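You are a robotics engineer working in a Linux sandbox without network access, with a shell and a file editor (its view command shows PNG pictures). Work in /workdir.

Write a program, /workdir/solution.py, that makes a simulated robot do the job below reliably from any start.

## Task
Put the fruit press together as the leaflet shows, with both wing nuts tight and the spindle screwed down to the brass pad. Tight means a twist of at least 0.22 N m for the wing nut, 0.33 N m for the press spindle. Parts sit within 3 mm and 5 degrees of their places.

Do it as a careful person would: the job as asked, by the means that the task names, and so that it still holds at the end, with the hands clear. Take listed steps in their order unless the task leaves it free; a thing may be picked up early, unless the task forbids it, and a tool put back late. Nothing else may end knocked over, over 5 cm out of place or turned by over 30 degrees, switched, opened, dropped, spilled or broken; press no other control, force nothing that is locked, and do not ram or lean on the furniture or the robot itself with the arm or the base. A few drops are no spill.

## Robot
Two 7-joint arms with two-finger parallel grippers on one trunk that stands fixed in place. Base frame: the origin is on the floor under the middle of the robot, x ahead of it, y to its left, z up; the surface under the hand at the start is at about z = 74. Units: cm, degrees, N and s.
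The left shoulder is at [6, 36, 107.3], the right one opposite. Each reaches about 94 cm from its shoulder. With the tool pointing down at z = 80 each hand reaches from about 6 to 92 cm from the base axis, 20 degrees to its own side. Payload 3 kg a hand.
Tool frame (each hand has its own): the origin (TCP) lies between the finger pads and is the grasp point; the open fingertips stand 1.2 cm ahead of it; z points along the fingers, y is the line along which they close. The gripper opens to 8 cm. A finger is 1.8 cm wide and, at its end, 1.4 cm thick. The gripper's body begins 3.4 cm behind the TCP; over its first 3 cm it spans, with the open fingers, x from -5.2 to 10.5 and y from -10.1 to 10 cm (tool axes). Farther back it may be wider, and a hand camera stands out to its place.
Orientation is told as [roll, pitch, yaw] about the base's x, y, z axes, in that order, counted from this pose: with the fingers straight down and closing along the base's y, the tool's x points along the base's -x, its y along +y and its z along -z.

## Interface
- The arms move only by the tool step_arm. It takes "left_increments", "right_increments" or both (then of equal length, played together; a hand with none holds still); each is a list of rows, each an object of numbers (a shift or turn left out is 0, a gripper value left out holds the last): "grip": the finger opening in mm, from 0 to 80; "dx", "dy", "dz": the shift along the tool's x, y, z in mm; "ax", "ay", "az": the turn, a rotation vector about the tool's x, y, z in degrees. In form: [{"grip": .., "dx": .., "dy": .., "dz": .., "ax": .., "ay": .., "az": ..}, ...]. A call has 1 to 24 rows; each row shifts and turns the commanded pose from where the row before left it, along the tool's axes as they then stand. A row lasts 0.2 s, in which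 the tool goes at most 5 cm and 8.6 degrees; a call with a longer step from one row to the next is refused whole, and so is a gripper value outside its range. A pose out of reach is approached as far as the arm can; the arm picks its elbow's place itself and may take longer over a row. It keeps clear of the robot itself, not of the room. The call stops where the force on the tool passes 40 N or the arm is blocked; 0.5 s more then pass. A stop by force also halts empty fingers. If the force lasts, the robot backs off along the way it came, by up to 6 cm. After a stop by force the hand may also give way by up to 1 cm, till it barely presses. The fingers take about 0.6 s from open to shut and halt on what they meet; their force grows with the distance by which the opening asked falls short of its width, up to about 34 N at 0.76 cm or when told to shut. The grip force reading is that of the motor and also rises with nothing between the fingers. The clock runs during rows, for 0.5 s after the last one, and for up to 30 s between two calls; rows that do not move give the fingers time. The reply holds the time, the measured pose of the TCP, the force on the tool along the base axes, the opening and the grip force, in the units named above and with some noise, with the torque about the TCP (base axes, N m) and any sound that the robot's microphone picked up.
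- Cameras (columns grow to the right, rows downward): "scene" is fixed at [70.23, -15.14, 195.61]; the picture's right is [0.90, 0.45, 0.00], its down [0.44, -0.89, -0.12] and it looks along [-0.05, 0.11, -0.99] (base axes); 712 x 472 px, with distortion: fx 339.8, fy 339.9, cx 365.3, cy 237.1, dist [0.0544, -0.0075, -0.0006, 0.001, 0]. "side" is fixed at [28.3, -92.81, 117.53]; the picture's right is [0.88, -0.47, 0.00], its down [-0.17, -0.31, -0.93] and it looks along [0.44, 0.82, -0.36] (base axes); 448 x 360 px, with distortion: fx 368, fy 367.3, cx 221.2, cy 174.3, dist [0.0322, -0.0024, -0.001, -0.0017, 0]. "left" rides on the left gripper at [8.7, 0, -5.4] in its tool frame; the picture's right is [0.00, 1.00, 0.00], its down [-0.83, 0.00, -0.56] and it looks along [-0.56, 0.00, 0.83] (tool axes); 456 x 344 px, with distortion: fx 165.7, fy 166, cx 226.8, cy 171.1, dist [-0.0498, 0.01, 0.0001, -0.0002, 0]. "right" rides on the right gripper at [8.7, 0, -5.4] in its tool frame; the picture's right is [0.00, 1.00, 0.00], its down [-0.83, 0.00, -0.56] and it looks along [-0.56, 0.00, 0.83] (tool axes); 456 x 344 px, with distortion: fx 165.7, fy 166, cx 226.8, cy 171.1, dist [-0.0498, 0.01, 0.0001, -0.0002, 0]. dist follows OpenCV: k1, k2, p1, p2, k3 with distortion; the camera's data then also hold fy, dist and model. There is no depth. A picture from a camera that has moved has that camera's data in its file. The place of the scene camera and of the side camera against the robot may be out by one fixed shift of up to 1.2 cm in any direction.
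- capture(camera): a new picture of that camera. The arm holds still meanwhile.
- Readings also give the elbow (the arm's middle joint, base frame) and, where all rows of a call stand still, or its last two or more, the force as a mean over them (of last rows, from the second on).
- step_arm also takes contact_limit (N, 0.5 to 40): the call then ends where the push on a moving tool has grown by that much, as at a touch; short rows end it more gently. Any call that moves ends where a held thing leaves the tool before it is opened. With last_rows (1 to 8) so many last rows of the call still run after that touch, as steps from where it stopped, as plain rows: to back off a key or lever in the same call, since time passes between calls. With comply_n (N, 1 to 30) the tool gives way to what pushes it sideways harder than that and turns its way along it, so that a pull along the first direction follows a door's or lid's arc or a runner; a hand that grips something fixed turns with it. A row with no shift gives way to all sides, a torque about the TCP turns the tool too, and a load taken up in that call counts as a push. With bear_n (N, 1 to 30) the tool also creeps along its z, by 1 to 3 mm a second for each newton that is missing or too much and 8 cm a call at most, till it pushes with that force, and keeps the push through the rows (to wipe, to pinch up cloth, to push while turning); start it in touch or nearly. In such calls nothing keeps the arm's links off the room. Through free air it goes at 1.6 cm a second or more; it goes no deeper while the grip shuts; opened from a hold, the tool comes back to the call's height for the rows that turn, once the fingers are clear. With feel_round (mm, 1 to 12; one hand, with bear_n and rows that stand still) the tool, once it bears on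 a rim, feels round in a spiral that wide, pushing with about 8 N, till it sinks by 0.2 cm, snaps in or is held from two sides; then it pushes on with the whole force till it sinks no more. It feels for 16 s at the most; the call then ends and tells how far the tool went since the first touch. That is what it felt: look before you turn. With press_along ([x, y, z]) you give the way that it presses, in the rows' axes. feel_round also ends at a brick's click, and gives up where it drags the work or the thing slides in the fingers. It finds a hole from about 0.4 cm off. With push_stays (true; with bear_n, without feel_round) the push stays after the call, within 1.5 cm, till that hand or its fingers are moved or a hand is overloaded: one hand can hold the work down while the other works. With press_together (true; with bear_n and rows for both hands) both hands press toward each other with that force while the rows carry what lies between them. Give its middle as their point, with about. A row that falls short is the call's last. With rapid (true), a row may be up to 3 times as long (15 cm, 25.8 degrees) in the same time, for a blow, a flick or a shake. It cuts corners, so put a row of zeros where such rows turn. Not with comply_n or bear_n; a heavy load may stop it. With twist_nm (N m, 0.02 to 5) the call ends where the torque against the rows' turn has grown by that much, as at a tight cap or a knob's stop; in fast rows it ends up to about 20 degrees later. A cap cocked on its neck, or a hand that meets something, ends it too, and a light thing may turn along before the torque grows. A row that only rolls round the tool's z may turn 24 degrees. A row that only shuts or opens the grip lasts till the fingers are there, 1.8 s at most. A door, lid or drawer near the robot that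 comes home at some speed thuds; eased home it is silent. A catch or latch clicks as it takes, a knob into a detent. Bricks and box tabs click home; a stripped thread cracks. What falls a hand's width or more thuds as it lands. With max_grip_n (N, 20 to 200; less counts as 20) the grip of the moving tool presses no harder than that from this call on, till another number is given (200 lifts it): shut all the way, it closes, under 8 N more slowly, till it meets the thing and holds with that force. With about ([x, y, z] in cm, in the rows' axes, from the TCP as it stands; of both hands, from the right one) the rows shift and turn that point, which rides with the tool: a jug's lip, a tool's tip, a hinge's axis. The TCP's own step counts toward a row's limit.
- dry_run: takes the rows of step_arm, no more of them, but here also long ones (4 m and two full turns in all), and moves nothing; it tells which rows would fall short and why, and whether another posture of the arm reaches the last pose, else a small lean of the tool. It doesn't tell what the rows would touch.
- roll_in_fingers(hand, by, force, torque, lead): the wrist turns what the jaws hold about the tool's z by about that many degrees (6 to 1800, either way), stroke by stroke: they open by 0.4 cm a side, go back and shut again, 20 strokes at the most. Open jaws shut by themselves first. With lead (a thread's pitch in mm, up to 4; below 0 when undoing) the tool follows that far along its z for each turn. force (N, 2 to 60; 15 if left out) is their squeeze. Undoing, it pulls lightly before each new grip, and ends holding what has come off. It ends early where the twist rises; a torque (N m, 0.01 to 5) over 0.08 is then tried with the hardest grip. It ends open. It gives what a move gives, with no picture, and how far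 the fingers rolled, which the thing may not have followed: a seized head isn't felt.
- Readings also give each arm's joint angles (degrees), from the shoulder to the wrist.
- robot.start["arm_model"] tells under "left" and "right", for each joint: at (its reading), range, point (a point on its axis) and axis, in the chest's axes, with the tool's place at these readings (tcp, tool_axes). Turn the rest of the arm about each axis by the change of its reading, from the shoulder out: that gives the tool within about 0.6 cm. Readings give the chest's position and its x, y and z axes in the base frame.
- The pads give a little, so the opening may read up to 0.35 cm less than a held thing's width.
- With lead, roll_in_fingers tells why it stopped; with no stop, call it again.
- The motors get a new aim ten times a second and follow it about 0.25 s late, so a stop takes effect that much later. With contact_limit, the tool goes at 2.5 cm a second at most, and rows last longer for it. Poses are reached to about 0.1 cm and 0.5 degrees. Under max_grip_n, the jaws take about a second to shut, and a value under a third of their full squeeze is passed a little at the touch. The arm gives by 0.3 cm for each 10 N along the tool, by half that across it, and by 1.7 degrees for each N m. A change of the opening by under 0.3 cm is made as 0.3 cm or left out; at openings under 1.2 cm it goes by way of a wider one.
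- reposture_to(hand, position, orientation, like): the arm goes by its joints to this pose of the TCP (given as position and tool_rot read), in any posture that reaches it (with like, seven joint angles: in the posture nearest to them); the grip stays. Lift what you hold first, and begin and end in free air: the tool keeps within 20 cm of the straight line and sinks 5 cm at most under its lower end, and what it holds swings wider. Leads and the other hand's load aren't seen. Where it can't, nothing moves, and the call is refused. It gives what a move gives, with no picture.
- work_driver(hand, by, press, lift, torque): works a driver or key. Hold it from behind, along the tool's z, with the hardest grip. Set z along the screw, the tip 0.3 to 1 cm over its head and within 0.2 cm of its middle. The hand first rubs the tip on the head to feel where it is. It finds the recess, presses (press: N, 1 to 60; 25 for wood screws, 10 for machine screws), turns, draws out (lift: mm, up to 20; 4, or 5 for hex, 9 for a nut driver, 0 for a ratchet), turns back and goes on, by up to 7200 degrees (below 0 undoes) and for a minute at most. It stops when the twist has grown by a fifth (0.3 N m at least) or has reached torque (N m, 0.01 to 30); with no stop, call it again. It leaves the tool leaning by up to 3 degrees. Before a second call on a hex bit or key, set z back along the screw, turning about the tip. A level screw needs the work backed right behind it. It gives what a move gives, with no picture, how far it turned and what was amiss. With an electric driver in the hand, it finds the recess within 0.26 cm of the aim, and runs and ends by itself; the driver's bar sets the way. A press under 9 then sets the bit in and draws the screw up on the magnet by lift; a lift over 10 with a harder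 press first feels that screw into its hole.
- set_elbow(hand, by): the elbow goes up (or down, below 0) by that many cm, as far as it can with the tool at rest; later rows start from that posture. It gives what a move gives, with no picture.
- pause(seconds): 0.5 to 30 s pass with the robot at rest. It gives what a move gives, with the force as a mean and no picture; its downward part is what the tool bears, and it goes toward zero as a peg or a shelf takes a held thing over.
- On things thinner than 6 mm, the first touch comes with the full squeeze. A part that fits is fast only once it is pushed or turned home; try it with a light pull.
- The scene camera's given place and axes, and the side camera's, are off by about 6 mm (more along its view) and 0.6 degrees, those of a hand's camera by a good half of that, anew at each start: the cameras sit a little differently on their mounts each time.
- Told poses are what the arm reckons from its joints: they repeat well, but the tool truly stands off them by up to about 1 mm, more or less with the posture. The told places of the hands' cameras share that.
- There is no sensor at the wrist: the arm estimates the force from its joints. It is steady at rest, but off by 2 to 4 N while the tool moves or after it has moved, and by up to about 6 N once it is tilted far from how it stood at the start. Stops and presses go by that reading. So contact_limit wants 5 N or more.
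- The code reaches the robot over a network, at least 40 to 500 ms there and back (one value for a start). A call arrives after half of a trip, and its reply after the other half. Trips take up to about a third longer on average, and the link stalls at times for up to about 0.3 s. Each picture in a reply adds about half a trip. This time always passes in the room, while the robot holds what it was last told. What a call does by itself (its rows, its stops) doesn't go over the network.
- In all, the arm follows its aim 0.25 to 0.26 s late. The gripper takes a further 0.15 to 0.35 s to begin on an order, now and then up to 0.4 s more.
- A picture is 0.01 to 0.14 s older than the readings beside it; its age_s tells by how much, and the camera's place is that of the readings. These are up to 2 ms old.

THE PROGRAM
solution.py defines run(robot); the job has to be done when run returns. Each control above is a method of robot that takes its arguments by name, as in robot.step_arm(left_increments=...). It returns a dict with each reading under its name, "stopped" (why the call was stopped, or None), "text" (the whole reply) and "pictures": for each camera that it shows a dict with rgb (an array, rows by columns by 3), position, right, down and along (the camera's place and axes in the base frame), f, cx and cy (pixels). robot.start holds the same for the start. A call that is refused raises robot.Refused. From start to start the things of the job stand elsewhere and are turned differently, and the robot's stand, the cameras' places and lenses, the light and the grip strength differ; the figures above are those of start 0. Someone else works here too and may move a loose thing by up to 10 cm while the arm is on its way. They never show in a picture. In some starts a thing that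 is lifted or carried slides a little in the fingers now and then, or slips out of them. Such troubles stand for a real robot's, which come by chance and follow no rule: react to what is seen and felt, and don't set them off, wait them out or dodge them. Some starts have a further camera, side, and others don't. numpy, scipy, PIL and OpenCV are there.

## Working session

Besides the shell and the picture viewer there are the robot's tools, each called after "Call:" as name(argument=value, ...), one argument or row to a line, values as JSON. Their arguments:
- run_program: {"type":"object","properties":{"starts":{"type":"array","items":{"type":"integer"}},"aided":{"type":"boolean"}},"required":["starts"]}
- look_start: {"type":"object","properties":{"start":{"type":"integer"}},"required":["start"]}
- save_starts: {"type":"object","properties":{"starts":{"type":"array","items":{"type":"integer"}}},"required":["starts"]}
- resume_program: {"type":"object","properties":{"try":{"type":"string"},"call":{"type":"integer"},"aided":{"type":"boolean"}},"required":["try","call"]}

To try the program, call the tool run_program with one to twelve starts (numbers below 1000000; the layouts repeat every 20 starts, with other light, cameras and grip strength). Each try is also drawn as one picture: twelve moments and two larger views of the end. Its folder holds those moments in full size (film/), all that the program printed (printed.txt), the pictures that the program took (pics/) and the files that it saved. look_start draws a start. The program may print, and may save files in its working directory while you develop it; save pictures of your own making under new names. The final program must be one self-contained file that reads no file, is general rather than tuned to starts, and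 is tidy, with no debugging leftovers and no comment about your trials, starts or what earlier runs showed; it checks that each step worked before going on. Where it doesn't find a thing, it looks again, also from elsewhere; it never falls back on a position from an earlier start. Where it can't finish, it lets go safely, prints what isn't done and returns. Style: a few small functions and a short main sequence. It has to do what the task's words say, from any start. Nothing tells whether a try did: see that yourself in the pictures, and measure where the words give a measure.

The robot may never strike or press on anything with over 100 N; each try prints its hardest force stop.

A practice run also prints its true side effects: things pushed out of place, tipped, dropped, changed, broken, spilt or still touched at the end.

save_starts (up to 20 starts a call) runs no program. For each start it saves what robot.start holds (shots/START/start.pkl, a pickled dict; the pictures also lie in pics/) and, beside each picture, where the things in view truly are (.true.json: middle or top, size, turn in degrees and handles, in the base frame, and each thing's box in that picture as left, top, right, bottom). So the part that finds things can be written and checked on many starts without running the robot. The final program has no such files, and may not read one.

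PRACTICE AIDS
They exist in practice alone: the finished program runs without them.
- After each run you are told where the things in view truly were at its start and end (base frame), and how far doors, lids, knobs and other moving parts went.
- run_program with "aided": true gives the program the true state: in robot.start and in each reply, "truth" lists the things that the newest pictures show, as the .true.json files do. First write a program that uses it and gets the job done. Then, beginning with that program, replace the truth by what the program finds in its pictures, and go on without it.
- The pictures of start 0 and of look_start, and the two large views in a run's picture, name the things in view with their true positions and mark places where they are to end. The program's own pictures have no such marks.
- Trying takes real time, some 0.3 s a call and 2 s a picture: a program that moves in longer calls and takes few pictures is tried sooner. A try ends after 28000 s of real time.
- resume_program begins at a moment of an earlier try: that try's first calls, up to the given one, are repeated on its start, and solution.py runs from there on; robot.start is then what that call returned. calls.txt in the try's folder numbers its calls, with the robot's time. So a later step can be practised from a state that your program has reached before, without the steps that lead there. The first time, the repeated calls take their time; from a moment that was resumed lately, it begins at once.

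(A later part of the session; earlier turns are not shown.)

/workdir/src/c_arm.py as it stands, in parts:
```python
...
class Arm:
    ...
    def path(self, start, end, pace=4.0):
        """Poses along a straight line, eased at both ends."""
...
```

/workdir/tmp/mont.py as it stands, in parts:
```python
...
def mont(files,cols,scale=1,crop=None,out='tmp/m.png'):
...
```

```bash
cd /workdir && ls . src tmp runs && cat build.sh && cat src/a_geom.py
```

```text
.:
__pycache__
build.sh
pics
runs
shots
solution.py
src
start0
tmp

runs:
002_start16
003_start16
004_start16
005_start16
006_start16

src:
a_geom.py
b_view.py
c_arm.py
dev.py

tmp:
FR.pkl
a.png
b.png
c.png
e1.py
e2.py
efit.py
geo.py
heL.pkl
heR.pkl
lib0.py
m1.py
m2.py
m3.py
m4.py
m5.py
mont.py
pan.pkl
st5.py
t0.py
t1.py
#!/bin/bash
# usage: build.sh exp.py
cd /workdir; cat src/[a-c]_*.py src/dev.py "$@" > solution.py; python3 -m py_compile solution.py
import itertools

import cv2
import numpy as np
from scipy.ndimage import map_coordinates
from scipy.spatial.transform import Rotation


# ---------------------------------------------------------------- poses (cm, degrees)

def frame(at=(0, 0, 0), yaw=0.0, pitch=0.0, roll=0.0):
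    pose = np.eye(4)
    pose[:3, :3] = Rotation.from_euler("xyz", [roll, pitch, yaw], degrees=True).as_matrix()
    pose[:3, 3] = at
    return pose


def shift(x=0.0, y=0.0, z=0.0):
    pose = np.eye(4)
    pose[:3, 3] = x, y, z
    return pose


def nudge(six):
    """The pose that a shift and a rotation vector describe."""
    pose = shift(*six[:3])
    pose[:3, :3] = cv2.Rodrigues(np.radians(np.array(six[3:6], float)))[0]
    return pose


def offset(a, b):
    """Shift and rotation vector from pose a to pose b, in the axes of a."""
    step = inv(a) @ b
    return np.r_[step[:3, 3], Rotation.from_matrix(step[:3, :3]).as_rotvec(degrees=True)]


def carry(pose, points):
    return np.asarray(points, float) @ pose[:3, :3].T + pose[:3, 3]


def heading(pose):
    return np.degrees(np.arctan2(pose[1, 0], pose[0, 0]))


def lean(pose):
    return np.degrees(np.arccos(np.clip(pose[2, 2], -1, 1)))


def wrap(angle, period=360.0):
    return (angle + period / 2) % period - period / 2


def polar(radius, angle, z=0.0):
    return np.array([radius * np.cos(np.radians(angle)), radius * np.sin(np.radians(angle)), z])


inv, norm = np.linalg.inv, np.linalg.norm
DOWN = np.diag([-1.0, 1.0, -1.0, 1.0])


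def tool(at, yaw=0.0, pitch=0.0):
    """A hand that points down; a positive pitch raises its camera."""
    return frame(at, yaw, pitch) @ DOWN


# ---------------------------------------------------------------- solids

def line(a, b, gap=0.3):
    """Points and directions along a straight edge, clear of its ends."""
    length = norm(np.subtract(b, a))
    trim = min(0.25, 0.3 * length) / length
    along = np.linspace(trim, 1 - trim, max(3, int(length / gap)))[:, None]
    return np.hstack([a + along * np.subtract(b, a), np.subtract(b, a) / length + 0 * along])


def circle(radius, at=(0, 0, 0), gap=0.3):
    angle = np.linspace(0, 2 * np.pi, max(20, int(2 * np.pi * radius / gap)), endpoint=False)
    c, s = np.cos(angle), np.sin(angle)
    return np.c_[at + radius * np.c_[c, s, 0 * c], -s, c, 0 * c]


def rectangle(x, y, pose):
    corners = carry(pose, np.array([(-1, -1, 0), (1, -1, 0), (1, 1, 0), (-1, 1, 0)]) * [x / 2, y / 2, 0])
    return np.vstack([line(corners[k - 1], corners[k]) for k in range(4)])


def slab(start, way, half):
    """Where rays enter and leave the layers between -half and half."""
    way = np.where(abs(way) < 1e-9, 1e-9, way)
    a, b = (-half - start) / way, (half - start) / way
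    return np.minimum(a, b), np.maximum(a, b)


def outside(excess):
    return norm(np.maximum(excess, 0), axis=1) + np.minimum(excess.max(1), 0)


class Box:
    def __init__(self, x, y, z, pose=np.eye(4)):
        spans = np.sort(np.array([s if np.ndim(s) else (-s / 2, s / 2) for s in (x, y, z)], float))
        self.pose = pose @ shift(*spans.mean(1))
        self.back = inv(self.pose)
        self.half = np.diff(spans)[:, 0] / 2

    def skin(self):
        axes = [np.linspace(-h, h, 2 + int(2 * h / 0.9)) for h in self.half]
        grid = np.stack(np.meshgrid(*axes), -1).reshape(-1, 3)
        return grid[(abs(grid) > self.half - 1e-6).any(1)]

    def distance(self, points):
        return outside(abs(points) - self.half)

    def hides(self, points, eye, grow):
        enter, leave = slab(points, eye - points, self.half + grow)
        return np.maximum(enter.max(1), 0) < np.minimum(leave.min(1), 1)

    def outline(self, eye):
        edges = [np.zeros((0, 6))]
        for k, a, b in itertools.product(range(3), (-1, 1), (-1, 1)):
            i, j = (k + 1) % 3, (k + 2) % 3
            if (a * eye[i] > self.half[i]) != (b * eye[j] > self.half[j]):
                ends = np.tile(self.half, (2, 1))
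                ends[:, i], ends[:, j], ends[0, k] = a * self.half[i], b * self.half[j], -self.half[k]
                edges.append(line(*ends))
        return np.vstack(edges)


class Tube:
    def __init__(self, radius, z, bore=0.0, pose=np.eye(4)):
        self.pose = pose @ shift(z=np.mean(z))
        self.back = inv(self.pose)
        self.radius, self.bore, self.half = radius, bore, (z[1] - z[0]) / 2

    def skin(self):
        levels = np.linspace(-self.half, self.half, 2 + int(2 * self.half / 0.9))
        return np.vstack([circle(r, (0, 0, z), 0.9)[:, :3] for z in levels for r in {self.radius, self.bore or self.radius}])

    def distance(self, points):
        r = norm(points[:, :2], axis=1)
        radial = np.maximum(r - self.radius, self.bore - r) if self.bore else r - self.radius
        return outside(np.c_[radial, abs(points[:, 2]) - self.half])

    def hides(self, points, eye, grow):
        way = eye - points
        a = (way[:, :2] ** 2).sum(1) + 1e-12
        middle = -(points[:, :2] * way[:, :2]).sum(1) / a
        miss = ((points[:, :2] + middle[:, None] * way[:, :2]) ** 2).sum(1)
        outer, inner = (np.sqrt(np.maximum(max(r, 0) ** 2 - miss, 0) / a) for r in (self.radius + grow, self.bore - grow))
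        enter, leave = slab(points[:, 2], way[:, 2], self.half + grow)
        enter, leave = np.maximum(np.maximum(enter, 0), middle - outer), np.minimum(np.minimum(leave, 1), middle + outer)
        return (enter < leave) & ~((enter > middle - inner) & (leave < middle + inner))

    def outline(self, eye):
        edges = [np.zeros((0, 6))]
        for end, (radius, side) in itertools.product((-1, 1), ((self.radius, 1), (self.bore, -1))):
            if radius:
                rim = circle(radius, (0, 0, end * self.half))
                wall_seen = side * ((eye - rim[:, :3])[:, :2] * rim[:, :2]).sum(1) > 0
                edges.append(rim[wall_seen != (end * eye[2] > self.half)])
        if norm(eye[:2]) > self.radius:
            for side in (-1, 1):
                angle = np.degrees(np.arctan2(eye[1], eye[0]) + side * np.arccos(self.radius / norm(eye[:2])))
                edges.append(line(polar(self.radius, angle, -self.half), polar(self.radius, angle, self.half)))
        return np.vstack(edges)


class Shape:
    """Solids, and the rims of the dark holes in their upper faces."""

    def __init__(self, solids, holes=(), drawn=None):
        self.solids, self.drawn = solids, solids[:drawn]
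        self.holes = np.vstack([np.zeros((0, 6)), *holes])
        self.skin = np.vstack([carry(s.pose, s.skin()) for s in solids])
        self.middle = (self.skin.min(0) + self.skin.max(0)) / 2
        self.size = norm(self.skin - self.middle, axis=1).max()

    def distance(self, points):
        return np.min([s.distance(carry(s.back, points)) for s in self.solids], axis=0)

    def hides(self, points, eye, grow):
        return np.any([s.hides(carry(s.back, points), carry(s.back, eye), grow) for s in self.solids], axis=0)

    def edges(self, eye):
        """The edges seen from an eye: rows of point, direction and a flag for the rim of a hole."""
        facing = eye[2] - self.holes[:, 2] > 0.15 * norm(eye - self.holes[:, :3], axis=1)
        rows = [np.c_[self.holes, np.ones(len(self.holes))][facing]]
        for solid in self.drawn:
            edge = solid.outline(carry(solid.back, eye))
            rows.append(np.c_[carry(solid.pose, edge[:, :3]), edge[:, 3:] @ solid.pose[:3, :3].T, np.zeros(len(edge))])
        rows = np.vstack(rows)
        return rows[~self.hides(rows[:, :3], eye, -0.02)]


# ---------------------------------------------------------------- the parts, each with its origin under its middle

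ROD, FLOOR, SHOULDER, ROD_TOP = 9.2, 3.0, 15.2, 17.8
RODS = [shift(x=side * ROD) for side in (1, -1)]
SOCKETS = [frame(polar(6.0, angle, 0.4), angle - 90) for angle in range(15, 360, 30)]
SLOTS = [shift(4.6 * (k - 2.5), row, 0.6) for row in (3, -3) for k in range(6)]
ACROSS = frame(roll=90)

PAN = Shape([Tube(11.97, (2.5, 4.38), 11.5)]
            + [Tube(0.7, (FLOOR + 3, SHOULDER), pose=rod) for rod in RODS]
            + [Tube(0.4, (SHOULDER, ROD_TOP), pose=rod) for rod in RODS]
            + [Tube(0.7, (FLOOR, FLOOR + 3), pose=rod) for rod in RODS] + [Tube(11.5, (2.4, FLOOR))], drawn=5)
RING = Shape([Tube(7.24, (0, 2.0), 5.08)] + [Tube(1.4, (0, 0.8), 0.8, rod) for rod in RODS],
             [rectangle(2.48, 1.08, socket @ shift(z=1.6)) for socket in SOCKETS])
RACK = Shape([Box(27.9, 10.0, (0, 2.6))])
STAVE = Shape([Box(2.4, 1.0, (0, 10.0))])
HOOP = Shape([Tube(7.14, (0, 1.43), 5.05)])
RAM = Shape([Tube(4.81, (0, 1.78)), Tube(1.9, (1.8, 10.8))], [circle(1.24, (0, 0, 10.8), 0.2)])
PAD = Shape([Tube(1.19, (0, 1.58))])
BAR = Shape([Box(22.0, 3.2, (0, 1.6))],
            [circle(0.7, (0, 0, 1.6), 0.15)] + [circle(0.47, (side * ROD, 0, 1.6)) for side in (1, -1)])
NUT = Shape([Tube(0.9, (0, 1.2))] + [Box((side * 0.9, side * 2.0), 0.4, (0.3, 2.05)) for side in (1, -1)],
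            [circle(0.41, (0, 0, 1.2))], drawn=0)
BLOCK = Shape([Box(6.0, 6.0, (0, 3.6))], [circle(0.8, (0, 0, 3.6), 0.15)])
SPINDLE = Shape([Tube(0.72, (-4.93, 4.93), pose=shift(z=7.55) @ ACROSS), Tube(1.19, (6.5, 8.57)), Tube(0.66, (0.6, 6.5)),
                 Tube(0.5, (0, 0.6))])

PALM = Shape([Box(4.4, 20.4, (-7, -3.4)), Box(6.4, 20.4, (-11.5, -7)), Box((-5.2, -2), 3.2, (-8.6, -4.2)),
              Box((7.8, 11.3), 2.8, (-8.2, -4.2)), Box((2, 8), 1.2, (-9.5, -6.5)), Tube(4.5, (-22, -11.5)),
              Box((-2, 7), (-9, 0), (-16, -11.5))])


def fingers(opening):
    layers = ((1.8, 0, 1.4, -0.7, 1.2), (2.1, 0.6, 2.2, -1.9, -0.7), (2.1, 0.6, 2.7, -3.5, -1.9))
    return Shape([Box(width, (side * (opening / 2 + inner), side * (opening / 2 + outer)), (back, front))
                  for side in (1, -1) for width, inner, outer, back, front in layers])
```

```bash
cd /workdir && cat src/b_view.py src/c_arm.py src/dev.py
```

```text
# ---------------------------------------------------------------- pictures

MOUNT = np.array([[0, -0.8273, -0.5618, 8.65], [1, 0, 0, 0], [0, -0.5618, 0.8273, -5.35], [0, 0, 0, 1.0]])


class View:
    """One picture, with the camera that took it."""

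    def __init__(self, picture, arm=None):
        self.arm, self.told = arm, np.eye(4)
        axes = np.array([picture[key] for key in ("right", "down", "along")], float).T
        self.told[:3, :3], self.told[:3, 3] = Rotation.from_matrix(axes).as_matrix(), picture["position"]
        self.focal = np.array([picture["f"], picture.get("fy", picture["f"])])
        self.centre = np.array([picture["cx"], picture["cy"]])
        self.dist = np.array(picture.get("dist", np.zeros(5)), float)
        self.rgb = np.asarray(picture["rgb"], np.float32)
        self.soft = cv2.GaussianBlur(self.rgb, (0, 0), 0.5)
        self.light = cv2.GaussianBlur((self.rgb / 255) ** 2.2, (0, 0), 0.5)
        self.hand = arm.pose.copy() if arm else None
        self.jaws = fingers(arm.opening) if arm else None

    @property
    def camera(self):
        return self.told @ self.arm.skew if self.arm else self.told

    def pixels(self, points, camera=None):
        seen = carry(inv(self.camera if camera is None else camera), points)
        x, y = (seen[:, :2] / np.maximum(seen[:, 2:], 0.5)).T
        r, (k1, k2, p1, p2, k3) = np.minimum(x * x + y * y, 4.0), self.dist
        gain = 1 + r * (k1 + r * (k2 + r * k3))
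        bent = np.c_[x * gain + 2 * p1 * x * y + p2 * (r + 2 * x * x), y * gain + p1 * (r + 2 * y * y) + 2 * p2 * x * y]
        return bent * self.focal + self.centre

    def shows(self, points, others=()):
        """Which points lie in the picture, behind neither the hand nor the other (shape, pose) pairs."""
        eye, pixels = self.camera[:3, 3], self.pixels(points)
        shown = ((pixels > 4) & (pixels < np.array(self.rgb.shape[1::-1]) - 5)).all(1)
        shown &= carry(inv(self.camera), points)[:, 2] > 1
        if self.arm:
            way = carry(inv(self.hand), points) - carry(inv(self.hand), eye)
            shown &= way[:, 2] > -0.36 * way[:, 0]
            others = [*others, (self.jaws, self.hand)]
        for shape, pose in others:
            shown &= ~shape.hides(carry(inv(pose), points), carry(inv(pose), eye), 0.15)
        return shown

    def profiles(self, image, pixels, normals, steps):
        side = np.c_[-normals[:, 1], normals[:, 0]]
        spots = (pixels[:, None, None] + steps[:, None, None] * normals[:, None, None]
                 + np.array([-0.8, 0, 0.8])[:, None] * side[:, None, None])
        return np.stack([map_coordinates(image[..., k], [spots[..., 1], spots[..., 0]], order=1, mode="nearest").mean(2)
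                         for k in range(3)], -1)

    def snap(self, pixels, normals, dark, reach):
        """How far along its normal each point's nearest clear edge lies, and how strong it is."""
        steps = np.arange(-reach - 1.25, reach + 1.3, 0.25)
        profile = self.profiles(self.soft, pixels, normals, steps)
        change = profile[:, 6:] - profile[:, :-6]
        level = (profile[:, 6:] + profile[:, :-6]).mean(2) / 2
        slope = np.where(dark[:, None], change.sum(2) / np.sqrt(3), norm(change, axis=2)) * np.sqrt(100 / (level + 20))
        peak = (slope[:, 1:-1] >= slope[:, :-2]) & (slope[:, 1:-1] >= slope[:, 2:])
        score = np.where(peak, slope[:, 1:-1] * np.exp(-0.5 * (steps[4:-4] / reach) ** 2), 0)
        found = steps[4:-4][score.argmax(1)]
        steps = np.arange(-1.75, 1.8, 0.25)
        profile = self.profiles(self.light, pixels + found[:, None] * normals, normals, steps)
        slope = (np.diff(profile, axis=1) * (profile[:, -4] - profile[:, 3])[:, None]).sum(2)
        slope = np.maximum(slope - 0.3 * slope.max(1, keepdims=True), 0) + 1e-12
        return found + slope @ (steps[1:] - 0.125) / slope.sum(1), score.max(1)

    def match(self, shape, pose, reach, others):
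        """The shape's visible edge points, their normals in the picture, and where and how clearly they show."""
        edges = shape.edges(carry(inv(pose), self.camera[:3, 3]))
        edges = edges[self.shows(carry(pose, edges[:, :3]), others)]
        pixels = self.pixels(carry(pose, edges[:, :3]))
        along = self.pixels(carry(pose, edges[:, :3] + 0.01 * edges[:, 3:6])) - pixels
        normals = np.c_[-along[:, 1], along[:, 0]] / norm(along, axis=1)[:, None]
        found, strength = self.snap(pixels, normals, edges[:, 6] > 0, reach)
        weight = np.clip((strength - 6) / 20, 0, 1) * np.where(edges[:, 6] > 0, 1.5, 1.0)
        return edges[:, :3], normals, pixels + found[:, None] * normals, weight


def solve(misfit, weight, start, spread, tolerance):
    """Robust Gauss-Newton steps, with the unknowns drawn toward zero within their spread."""
    x, free = start.copy(), np.flatnonzero(spread)
    error = misfit(x)
    slope = np.stack([(misfit(x + 1e-3 * np.eye(len(x))[k]) - error) / 1e-3 for k in free], 1)
    for widen in (3, 2, 1, 1, 1):
        now = error + slope @ (x - start)[free]
        trust = weight / (1 + (now / (tolerance * widen)) ** 2) / (2.5 * tolerance) ** 2
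        stiffness = slope.T * trust @ slope + np.diag(spread[free] ** -2.0)
        x[free] -= np.linalg.solve(stiffness, slope.T @ (trust * now) + x[free] / spread[free] ** 2)
    return x


STANDING = (1.5, 1.5, 0.1, 0, 0, 10)
SKEW = (0.4, 0.4, 0.4, 0.5, 0.5, 0.5)


def fit(shape, guess, views, spread=STANDING, reach=5, others=(), calibrate=False):
    """The pose at which the shape's edges meet those in the views, and the share of them that does.
    With calibrate, the camera's error on its mount is found along with it."""
    arm, x = views[0].arm, np.zeros(12)
    spread = np.r_[spread, np.multiply(SKEW, calibrate)].astype(float)
    if calibrate:
        x[6:] = offset(np.eye(4), arm.skew)
    for radius in [*np.geomspace(reach, 1.5, 2 + int(reach / 1.3)), 1.5]:
        matches = [view.match(shape, guess @ nudge(x), radius, others) for view in views]
        weight = np.concatenate([match[3] for match in matches])
        if (weight > 0).sum() < 8:
            return guess, 0.0

        def misfit(x):
            pose, skew = guess @ nudge(x), nudge(x[6:])
            return np.concatenate([((view.pixels(carry(pose, points), view.told @ skew if calibrate else None) - found) * normals).sum(1)
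                                   for view, (points, normals, found, _) in zip(views, matches)])

        x = solve(misfit, weight, x, spread, max(0.25, radius / 5))
        if calibrate:
            arm.skew = nudge(x[6:])
    return guess @ nudge(x), np.mean((abs(misfit(x)) < 0.8) & (weight > 0.1))


# ---------------------------------------------------------------- the arms

class Setback(Exception):
    """A step did not go as planned."""


class Arm:
    def __init__(self, robot, side):
        self.robot, self.side, self.skew = robot, side, np.eye(4)
        self.sign = 1 if side == "left" else -1
        self.shoulder = np.add(robot.start["chest position"], (6, 36 * self.sign, 0))
        self.read(robot.start)
        self.aim, self.settled = self.pose.copy(), 1

    def read(self, reply):
        self.reply = reply
        roll, pitch, yaw = reply[self.side + "_tool_rot"]
        self.pose = frame(reply[self.side + "_position"], yaw, pitch, roll) @ DOWN
        self.opening = reply[self.side + "_opening"]
        self.force = np.array(reply[self.side + "_ft_force"], float)
        self.torque = np.array(reply[self.side + "_torque"], float)

    def send(self, rows, **options):
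        """Plays rows and keeps track of the commanded pose. Tells why they stopped, or None."""
        for first in range(0, len(rows), 24):
            batch = rows[first:first + 24]
            self.read(self.robot.step_arm(**{self.side + "_increments": batch}, **options))
            for row in batch:
                six = np.array([row.get(key, 0.0) for key in ("dx", "dy", "dz", "ax", "ay", "az")])
                self.aim = self.aim @ nudge(six / [10, 10, 10, 1, 1, 1])
            miss = offset(self.aim, self.pose)
            if self.reply["stopped"] or {"bear_n", "comply_n"} & set(options) or norm(miss[:3]) > 1.5 or norm(miss[3:]) > 5:
                self.aim, self.settled = self.pose.copy(), 1
            if self.reply["stopped"]:
                return self.reply["stopped"]
        return None

    def rows(self, poses):
        rows, last = [], self.aim
        for pose in poses:
            six = offset(last, pose) * [10, 10, 10, 1, 1, 1]
            rows.append(dict(zip(("dx", "dy", "dz", "ax", "ay", "az"), map(float, six))))
            last = pose
        return rows

    def azimuth(self, pose):
        way = pose[:3, 3] - self.shoulder
        return np.degrees(np.arctan2(way[1], way[0]))

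    def angles(self, pose):
        """Roll, pitch and yaw, with the yaw in the turn that the wrist can take."""
        angles = Rotation.from_matrix((pose @ DOWN)[:3, :3]).as_euler("xyz", degrees=True)
        middle = self.azimuth(pose) - 45 * self.sign
        return np.r_[angles[:2], middle + wrap(angles[2] - middle)]

    def path(self, start, end, pace=4.0):
        """Poses along a straight line, eased at both ends."""
        a, b = self.angles(start), self.angles(end)
        if norm(offset(start, end)[3:]) < 25:
            b = a + wrap(b - a)
        count = max(norm(end[:3, 3] - start[:3, 3]) / pace, abs(b - a).sum() / 8.3)
        weights = np.ones(1) if count < 0.5 else np.r_[0.5, np.ones(max(0, int(np.ceil(count)) - 1)), 0.5]
        return [frame(start[:3, 3] + s * (end[:3, 3] - start[:3, 3]), *(a + s * (b - a))[::-1]) @ DOWN
                for s in np.cumsum(weights) / weights.sum()]

    def move(self, *poses, pace=4.0, grip=None, **options):
        steps = [step for a, b in zip((self.aim, *poses), poses) for step in self.path(a, b, pace)]
        rows = self.rows(steps)
        if grip is not None:
            rows[0]["grip"] = float(10 * grip)
        return self.send(rows, **options)

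    def go(self, *poses, pace=4.0, grip=None):
        """A move through free air."""
        stopped = self.move(*poses, pace=pace, grip=grip)
        miss = offset(poses[-1], self.pose)
        if stopped or norm(miss[:3]) > 0.6 or norm(miss[3:]) > 2.5:
            raise Setback(f"the {self.side} hand did not arrive ({stopped or 'out of reach'})")
        self.settled = min(self.settled + 1, 8)
        self.aim = self.aim @ nudge(offset(self.aim, self.pose) / self.settled)

    def grip(self, opening, **options):
        self.send([{"grip": float(10 * opening)}], **options)

    def look(self):
        self.send([{}])
        return View(self.robot.capture(camera=self.side)["pictures"][self.side], self)


# ---- development helpers
import pickle, time, os
np.set_printoptions(precision=2, suppress=True, linewidth=200)
LOG=[]
def six(T): return np.r_[T[:3,3],Rotation.from_matrix(T[:3,:3]).as_euler('xyz',degrees=True)]
def show(A,t=''):
    r=A.reply
    print(t,'t=%.1f'%r['clock'],six(A.pose@DOWN),'F',A.force,'T',A.torque,'open',A.opening,r[A.side+'_finger_force'],r['stopped'] or '',
          {k:v for k,v in r.items() if not k.startswith(('left','right','chest')) and k not in('text','pictures','clock','stopped')} or '')
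def overlay(view,items,scale=3,crop=True,others=()):
    im=cv2.resize(np.clip(255*(view.rgb/255)**.75,0,255).astype(np.uint8)[:,:,::-1],None,fx=scale,fy=scale,interpolation=cv2.INTER_CUBIC);al=[]
    for shape,pose in items:
        e=shape.edges(carry(inv(pose),view.camera[:3,3]));P=carry(pose,e[:,:3]);P=P[view.shows(P,others)]
        uv=view.pixels(P);al.append(uv)
        for u,v in (uv+.5)*scale-.5: cv2.circle(im,(int(round(u)),int(round(v))),1,(0,255,0),-1)
    uv=np.vstack(al) if al else []
    if crop and len(uv):
        a=np.clip(uv.min(0)-14,0,None).astype(int)*scale;b=(uv.max(0)+14).astype(int)*scale;im=im[a[1]:b[1],a[0]:b[0]]
    return im
def save(name,view,items,**k): cv2.imwrite(name+'.png',overlay(view,items,**k))
def lit(T): return 'np.array(%s)'%np.round(T,6).tolist()
def facing(at,dist,yaw,pitch):
    T=tool((0,0,0),yaw,pitch); c=T@MOUNT
    return shift(*(np.array(at)-c[:3,2]*dist-c[:3,3]))@T
def views(A,at,specs,minz=0):
    out=[]
    for d,y,p in specs:
        T=facing(at,d,y,p);T[2,3]=max(T[2,3],minz);A.go(T);out.append(A.look())
    return out
def up(T,h): return shift(z=h)@T
```

```bash
cd /workdir && cat tmp/e1.py; echo -----; cat tmp/e2.py; echo -----; cat tmp/st5.py; echo ----; cat tmp/geo.py tmp/mont.py
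```

```text
def run(robot):
    L=Arm(robot,'left');R=Arm(robot,'right')
    R.go(tool((45,-35,105)))
    L.go(tool((60,31,100)))
    V=views(L,(60.3,31.1,76),((19,0,30),(15,-100,0),(15,60,0),(14,0,-20)),79)
    ring,q=fit(RING,frame((60.5,31.3,74),-109),V,reach=7,calibrate=True);print(six(ring),q,offset(np.eye(4),L.skew))
    L.go(tool((55,25,100)))
    V=views(L,(55,3.4,86),((22,0,-10),(22,-60,10),(22,-120,10)),96)
    pan,q=fit(PAN,frame((55.3,3.3,74),-91),V);print(six(pan),q)
    g=tool((0,-6.15,1.5),0,0)
    print(six(ring@g@DOWN),six(pan@g@DOWN))
    L.go(up(ring@g,20),up(ring@g,3),grip=4.5)
    L.go(ring@g); show(L,'at')
    L.grip(0); show(L,'shut')
    L.go(up(ring@g,3),pace=1); v=L.look(); show(L,'lift')
    p,q=fit(RING,L.pose@inv(g),[v],spread=(.5,.5,.5,4,4,4));held=inv(L.pose)@p;print('held',offset(inv(g),held),q);save('held',v,[(RING,p)],scale=2,crop=False)
    L.go(up(ring@g,20),pace=2)
    for h in (ROD_TOP+.6,SHOULDER+.4):
        L.go(pan@shift(z=h)@inv(held),pace=2);v=L.look();show(L,'hover')
        p,q=fit(RING,L.pose@held,[v],spread=(.5,.5,.5,4,4,4),others=[(PAN,pan)]);held=inv(L.pose)@p;print('held',offset(inv(g),held),q)
        p2,q=fit(PAN,pan,[v],others=[(RING,p)],reach=3);print('pan',offset(pan,p2),q,'rel',offset(pan,p));save('hover%d'%h,v,[(RING,p),(PAN,pan)],scale=2,crop=False)
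    for h in (SHOULDER-1,SHOULDER-6,FLOOR+.5,FLOOR-.6):
        s=L.move(pan@shift(z=h)@inv(held),pace=1,contact_limit=10);show(L,'down');print(offset(pan,L.pose@held))
        if s:break
    print(L.reply['text'])
    L.send([{},{}]);show(L,'still')
    L.send([dict(dz=-3)]);show(L,'up 3mm')
    L.grip(3.6);show(L,'open')
    L.go(up(L.aim,18));v=L.look()
    p,q=fit(RING,pan@shift(z=FLOOR),[v],spread=(.5,.5,.5,4,4,4),others=[(PAN,pan)]);print('seated',offset(pan,p),q)
    print('SKEW=',lit(L.skew));print('PANP=',lit(pan));print('RINGP=',lit(p))
-----
def run(robot):
    L=Arm(robot,'left');L.skew=SKEW;pan=PANP
    ring=frame(RINGP[:3,3],heading(RINGP))
    FULL=Shape(RACK.solids+[Box(2.4,1,(0,10),s) for s in SLOTS])
    V=views(L,(35.4,35.6,82),((18,-90,10),))
    rack,q=fit(FULL,frame((35.4,35.6,74),-95.5),V);print(six(rack),q);save('rack',V[0],[(FULL,rack)])
    g=tool((0,0,9.7),0,0)
    st=rack@SLOTS[5]
    L.go(up(st@g,4),grip=2.6);L.go(st@g);L.grip(0);show(L,'shut')
    L.go(up(st@g,4),pace=1);L.go(up(st@g,19))
    held=inv(g)
    sock=ring@SOCKETS[8];print(six(sock@g@DOWN))
    L.go(up(sock@g,16),pace=3);L.go(up(sock@g,2.0),pace=2)
    def see(name=None):
        v=L.look()
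        p,q=fit(STAVE,L.pose@held,[v],spread=(.3,.2,.03,1,2,1),reach=4)
        r,q2=fit(RING,ring,[v],spread=(.3,.3,.1,0,0,2),reach=3,others=[(STAVE,p),(PAN,pan)])
        print('   held',offset(held,inv(L.pose)@p),round(q,2),'ring',offset(ring,r),round(q2,2),'rel',offset(r@SOCKETS[8],p))
        if name: save(name,v,[(STAVE,p),(RING,r)],scale=4)
        return p,r
    p,r=see('hover');held=inv(L.pose)@p;sock=r@SOCKETS[8]
    for dx,dy in((0,0),(.06,0),(-.06,0),(0,.06),(0,-.06),(.12,0),(-.12,0),(0,.12),(0,-.12),(.1,.1),(.18,0),(0,.18),(0,0)):
        L.go(sock@shift(dx,dy,1.9)@inv(held))
        s=L.move(sock@shift(dx,dy,0.8)@inv(held),pace=.3,contact_limit=7)
        print((dx,dy),offset(sock,L.pose@held),L.force,'STOP' if s else '')
        see('c%d_%d'%(dx*100,dy*100))
        L.go(sock@shift(dx,dy,2.4)@inv(held))
    L.go(sock@shift(0,0,1.9)@inv(held))
    s=L.move(sock@shift(0,0,-.6)@inv(held),pace=.3,contact_limit=7)
    print(offset(sock,L.pose@held),L.force,'STOP' if s else '');see()
    L.grip(2.4);L.go(up(L.aim,3));v=L.look()
    p,q=fit(STAVE,sock,[v],spread=(.1,.1,.3,3,3,3),reach=4,others=[(RING,r)]);print('standing',offset(sock,p),q);save('stand',v,[(STAVE,p)],scale=4)
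    print('RACKP=',lit(rack))
-----
SKEW= np.array([[0.999998, -8e-06, -0.002206, -0.339295], [5e-06, 0.999999, -0.001361, 0.019806], [0.002206, 0.001361, 0.999997, 0.319607], [0.0, 0.0, 0.0, 1.0]])
PANP= np.array([[-0.050134, 0.998742, 0.0, 55.597923], [-0.998742, -0.050134, 0.0, 3.38095], [0.0, 0.0, 1.0, 74.054632], [0.0, 0.0, 0.0, 1.0]])
RINGP= np.array([[-0.051993, 0.998647, 0.001016, 55.544901], [-0.998638, -0.051988, -0.004318, 3.350819], [-0.004259, -0.001239, 0.99999, 77.077427], [0.0, 0.0, 0.0, 1.0]])
----
import numpy as np, cv2, json, pickle
def K(c): return np.array([[c['f'],0,c['cx']],[0,c['fy'],c['cy']],[0,0,1.]])
def RC(c): return np.array([c['right'],c['down'],c['along']],float)
def rays(c,uv):
    n=cv2.undistortPoints(np.asarray(uv,float).reshape(-1,1,2),K(c),np.array(c['dist'],float)).reshape(-1,2)
    return np.c_[n,np.ones(len(n))]@RC(c)
def onz(c,uv,z):
    d=rays(c,uv); p=np.array(c['position'],float)
    return p+d*((z-p[2])/d[:,2])[:,None]
def proj(c,P):
    q=(np.asarray(P,float).reshape(-1,3)-c['position'])@RC(c).T
    return cv2.projectPoints(q,np.zeros(3),np.zeros(3),K(c),np.array(c['dist'],float))[0].reshape(-1,2)
def tri(obs):
    A=np.zeros((3,3));b=np.zeros(3)
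    for c,uv in obs:
        d=rays(c,uv)[0]; d/=np.linalg.norm(d); M=np.eye(3)-np.outer(d,d); A+=M; b+=M@np.array(c['position'])
    return np.linalg.solve(A,b)
def start(i): return pickle.load(open('/workdir/shots/%d/start.pkl'%i,'rb'))
def loadpic(f):
    c=json.load(open(f[:-4]+'.json')); 
    for k in ('position','right','down','along','dist'): c[k]=np.array(c[k],float)
    c['rgb']=cv2.imread(f)[:,:,::-1].copy(); return c
def ortho(c,x0,x1,y0,y1,z,ppc):
    xs=np.arange(x1,x0,-1/ppc); ys=np.arange(y1,y0,-1/ppc)
    X,Y=np.meshgrid(xs,ys,indexing='ij')
    uv=proj(c,np.c_[X.ravel(),Y.ravel(),np.full(X.size,z)]).astype(np.float32).reshape(*X.shape,2)
    return cv2.remap(c['rgb'],uv[...,0],uv[...,1],cv2.INTER_CUBIC)
import cv2,sys,numpy as np
def mont(files,cols,scale=1,crop=None,out='tmp/m.png'):
    ims=[]
    for f in files:
        im=cv2.imread(f) if isinstance(f,str) else f
        if crop: im=im[crop[1]:crop[3],crop[0]:crop[2]]
        if scale!=1: im=cv2.resize(im,None,fx=scale,fy=scale,interpolation=cv2.INTER_CUBIC if scale>1 else cv2.INTER_AREA)
        ims.append(im)
    h=max(i.shape[0] for i in ims); w=max(i.shape[1] for i in ims)
    rows=(len(ims)+cols-1)//cols
    M=np.zeros((rows*h,cols*w,3),np.uint8)
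    for k,im in enumerate(ims):
        M[k//cols*h:k//cols*h+im.shape[0],k%cols*w:k%cols*w+im.shape[1]]=im
    cv2.imwrite(out,M)
```

```bash
cd /workdir && sed -i 's/^SKEW=/SKL=/' tmp/st5.py; sed -i 's/L.skew=SKEW/L.skew=SKL/' tmp/e2.py; ./build.sh tmp/st5.py tmp/e2.py; tail -5 runs/005_start16/calls.txt
```

```text
43 60.1 s step_arm
44 61.3 s step_arm
45 63.0 s step_arm
46 63.8 s step_arm
47 63.8 s capture
```

Call:
resume_program(
  try="runs/005_start16",
  call=47,
)

```text
start 16: the program ran to its end; ended at 143 s after 85 calls; force stops 0; side effects: none; picture: runs/007_start16/film.png
truly, at the start (base frame, cm): press pan middle [54.5, 3.4, 82.9], turned -93.0 degrees; socket ring middle [60.3, 31.1, 75.0], turned -111.0 degrees; oak stave middle [33.5, 47.3, 79.6], turned -95.0 degrees; oak stave middle [33.1, 42.7, 79.6], turned -95.0 degrees; oak stave middle [32.7, 38.2, 79.6], turned -95.0 degrees; oak stave middle [32.2, 33.6, 79.6], turned -95.0 degrees; oak stave middle [31.8, 29.0, 79.6], turned -95.0 degrees; oak stave middle [31.4, 24.4, 79.6], turned -95.0 degrees; oak stave middle [39.5, 46.8, 79.6], turned -95.0 degrees; oak stave middle [39.1, 42.2, 79.6], turned -95.0 degrees; oak stave middle [38.6, 37.6, 79.6], turned -95.0 degrees; oak stave middle [38.2, 33.0, 79.6], turned -95.0 degrees; oak stave middle [37.8, 28.5, 79.6], turned -95.0 degrees; oak stave middle [37.4, 23.9, 79.6], turned -95.0 degrees; top hoop middle [60.9, -18.1, 74.7], turned -177.0 degrees; beech ram middle [56.1, -42.7, 79.4], turned 171.0 degrees
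truly, at the end (base frame, cm): press pan middle [54.5, 3.4, 82.9], turned -93.0 degrees; socket ring middle [55.6, 3.4, 78.0], turned -93.0 degrees; oak stave middle [33.5, 47.3, 79.6], turned -95.0 degrees; oak stave middle [33.1, 42.7, 79.6], turned -95.0 degrees; oak stave middle [32.7, 38.2, 79.6], turned -95.0 degrees; oak stave middle [32.2, 33.6, 79.6], turned -95.0 degrees; oak stave middle [31.8, 29.0, 79.6], turned -95.0 degrees; oak stave middle [31.4, 24.4, 79.6], turned -95.0 degrees; oak stave middle [39.5, 46.8, 79.6], turned -95.0 degrees; oak stave middle [39.1, 42.2, 79.6], turned -95.0 degrees; oak stave middle [38.6, 37.6, 79.6], turned -95.0 degrees; oak stave middle [38.2, 33.0, 79.6], turned -95.0 degrees; oak stave middle [37.8, 28.5, 79.6], turned -95.0 degrees; oak stave middle [49.8, 5.2, 82.4], turned 72.0 degrees; top hoop middle [60.9, -18.1, 74.7], turned -177.0 degrees; beech ram middle [56.1, -42.7, 79.4], turned 171.0 degrees
el [ 0.02  0.03  0.86  0.1   0.05 -0.39]
(0, 0.06) [-0.11  0.04  0.76  0.13  0.19 -0.02] [-2.1 -0.2 -1.6] 
   held [ 0.06 -0.   -0.01  0.01  0.05 -0.02] 0.86 ring [ 0.05  0.01 -0.07  0.    0.    0.33] 0.99 rel [ 0.01  0.04  0.77  0.14  0.24 -0.39]
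(0, -0.06) [-0.07 -0.02  0.78  0.13  0.19 -0.02] [-1.5  1.1  0.1] 
   held [ 0.01 -0.   -0.   -0.09  0.2  -0.01] 0.88 ring [ 0.07 -0.   -0.06  0.    0.    0.3 ] 0.98 rel [ 0.01 -0.03  0.78  0.05  0.38 -0.35]
(0.12, 0) [ 0.13 -0.03  0.79  0.13 -0.21 -0.02] [ 0.4 -0.9 -0.9] 
   held [ 0.01 -0.02 -0.   -0.12  0.08 -0.01] 0.89 ring [-0.01  0.06 -0.06  0.    0.   -0.24] 0.98 rel [ 0.07 -0.03  0.82  0.01 -0.13  0.2 ]
(-0.12, 0) [-0.16 -0.02  0.82  0.13  0.19  0.08] [0.3 1.2 0.6] 
   held [ 0.04  0.    0.   -0.19  0.28  0.  ] 0.89 ring [ 0.07 -0.   -0.03  0.    0.    0.25] 0.98 rel [-0.06 -0.03  0.8  -0.05  0.47 -0.19]
(0, 0.12) [-0.08  0.1   0.8   0.13  0.19  0.08] [-0.1 -1.   0.4] 
   held [ 0.15 -0.01 -0.01 -0.05 -0.43 -0.02] 0.89 ring [ 0.05 -0.   -0.05  0.    0.    0.21] 0.98 rel [ 0.13  0.07  0.78  0.08 -0.24 -0.17]
(0, -0.12) [-0.08 -0.1   0.75  0.13  0.19  0.08] [-0.5  1.2 -1.1] 
   held [ 0.01 -0.01 -0.   -0.09  0.25  0.  ] 0.86 ring [ 0.07  0.07 -0.05  0.    0.    0.13] 0.99 rel [-0.03 -0.04  0.74  0.04  0.44 -0.07]
(0.1, 0.1) [ 0.09  0.08  0.81 -0.17 -0.11 -0.02] [-1.   0.1  1.3] 
   held [ 0.12 -0.01 -0.01 -0.02 -0.48 -0.04] 0.9 ring [ 0.    0.03 -0.05  0.    0.   -0.26] 0.98 rel [ 0.15  0.08  0.79 -0.09 -0.59  0.29]
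(0.18, 0) [ 0.11  0.    0.76  0.03 -0.11  0.08] [-0.7 -0.1 -0.3] 
   held [ 0.07 -0.02 -0.01 -0.3  -0.07 -0.02] 0.88 ring [-0.04  0.04 -0.05  0.    0.   -0.18] 0.98 rel [ 0.09 -0.02  0.77 -0.27 -0.18  0.22]
(0, 0.18) [ 0.01  0.12  0.79 -0.27 -0.11  0.08] [ 0.6 -0.9  0.4] 
   held [ 0.05 -0.05 -0.   -0.45  0.09  0.  ] 0.85 ring [-0.03 -0.01 -0.03  0.    0.    0.17] 0.99 rel [ 0.03  0.04  0.75 -0.52 -0.02 -0.1 ]
(0, 0) [-0.02  0.02  0.81  0.03 -0.21  0.08] [-2.  -0.6  0.5] 
   held [ 0.02 -0.02 -0.   -0.11  0.12 -0.01] 0.88 ring [-0.03 -0.   -0.07  0.    0.    0.27] 0.99 rel [-0.04 -0.04  0.82 -0.08  0.01 -0.21]
[-0.05 -0.   -0.11  0.03 -0.11  0.08] [ 0.3 -1.7  0.7] STOP
   held [0.04 0.01 0.01 0.05 0.17 0.03] 0.82 ring [ 0.    0.01 -0.05  0.    0.    0.25] 0.98 rel [ 0.   -0.01 -0.11  0.08  0.06 -0.15]
standing [ 0.01  0.03 -0.08 -0.2  -0.31  0.11] 1.0
RACKP= np.array([[-0.094331, 0.995541, 0.0, 35.41944], [-0.995541, -0.094331, 0.0, 35.608006], [0.0, 0.0, 1.0, 73.913034], [0.0, 0.0, 0.0, 1.0]])
```

```bash
cd /workdir && head -20 runs/007_start16/printed.txt; ls runs/007_start16; tail -3 runs/007_start16/calls.txt; python3 -c "
import sys; sys.path.insert(0,'tmp')
from mont import mont
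mont(['runs/007_start16/hover.png','runs/007_start16/c0_18.png','runs/007_start16/stand.png'],3,scale=0.6,out='tmp/a.png')"
```

```text
[ 35.42  35.61  73.91   0.     0.   -95.41] 0.7002583979328165
shut t=71.1 [ 37.36  23.84  84.22   0.     0.1  -95.6 ] F [-1.5 -0.8  1.4] T [ 0.05 -0.28 -0.01] open 0.94 26.4  
[49.84  5.2  87.18  0.    0.   72.02]
   held [ 0.12  0.05  0.    0.13 -0.31 -0.02] 0.97 ring [ 0.03  0.03 -0.06  0.    0.   -0.02] 0.98 rel [ 0.1   0.05  2.1   0.13 -0.21 -0.02]
(0, 0) [ 0.05 -0.    0.82  0.13 -0.21 -0.02] [-0.1 -0.7  0.8] 
   held [-0.   -0.03 -0.   -0.08  0.26  0.01] 0.92 ring [ 0.07  0.04 -0.06  0.    0.    0.2 ] 0.98 rel [ 0.09 -0.01  0.83  0.05  0.04 -0.22]
(0.06, 0) [ 0.07 -0.01  0.81  0.13 -0.21 -0.02] [-0.6 -1.  -0.3] 
   held [-0.01 -0.04 -0.   -0.1   0.12  0.01] 0.93 ring [ 0.07  0.04 -0.06  0.    0.    0.2 ] 0.97 rel [ 0.12 -0.02  0.81  0.03 -0.1  -0.23]
(-0.06, 0) [-0.11  0.04  0.86  0.13  0.19 -0.02] [ 0.9  0.3 -1.6] 
   held [ 0.04  0.   -0.01 -0.03 -0.14 -0.02] 0.89 ring [ 0.08  0.   -0.06  0.    0.    0.33] 0.98 rel [ 0.02  0.03  0.86  0.1   0.05 -0.39]
(0, 0.06) [-0.11  0.04  0.76  0.13  0.19 -0.02] [-2.1 -0.2 -1.6] 
   held [ 0.06 -0.   -0.01  0.01  0.05 -0.02] 0.86 ring [ 0.05  0.01 -0.07  0.    0.    0.33] 0.99 rel [ 0.01  0.04  0.77  0.14  0.24 -0.39]
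(0, -0.06) [-0.07 -0.02  0.78  0.13  0.19 -0.02] [-1.5  1.1  0.1] 
   held [ 0.01 -0.   -0.   -0.09  0.2  -0.01] 0.88 ring [ 0.07 -0.   -0.06  0.    0.    0.3 ] 0.98 rel [ 0.01 -0.03  0.78  0.05  0.38 -0.35]
(0.12, 0) [ 0.13 -0.03  0.79  0.13 -0.21 -0.02] [ 0.4 -0.9 -0.9] 
   held [ 0.01 -0.02 -0.   -0.12  0.08 -0.01] 0.89 ring [-0.01  0.06 -0.06  0.    0.   -0.24] 0.98 rel [ 0.07 -0.03  0.82  0.01 -0.13  0.2 ]
(-0.12, 0) [-0.16 -0.02  0.82  0.13  0.19  0.08] [0.3 1.2 0.6] 
   held [ 0.04  0.    0.   -0.19  0.28  0.  ] 0.89 ring [ 0.07 -0.   -0.03  0.    0.    0.25] 0.98 rel [-0.06 -0.03  0.8  -0.05  0.47 -0.19]
(0, 0.12) [-0.08  0.1   0.8   0.13  0.19  0.08] [-0.1 -1.   0.4] 
   held [ 0.15 -0.01 -0.01 -0.05 -0.43 -0.02] 0.89 ring [ 0.05 -0.   -0.05  0.    0.    0.21] 0.98 rel [ 0.13  0.07  0.78  0.08 -0.24 -0.17]
c-12_0.png
c-6_0.png
c0_-12.png
c0_-6.png
c0_0.png
c0_12.png
c0_18.png
c0_6.png
c10_10.png
c12_0.png
c18_0.png
c6_0.png
calls.txt
film
film.png
hover.png
pics
printed.txt
rack.png
solution.py
stand.png
130 142.4 s step_arm
131 143.1 s step_arm
132 143.2 s capture
```

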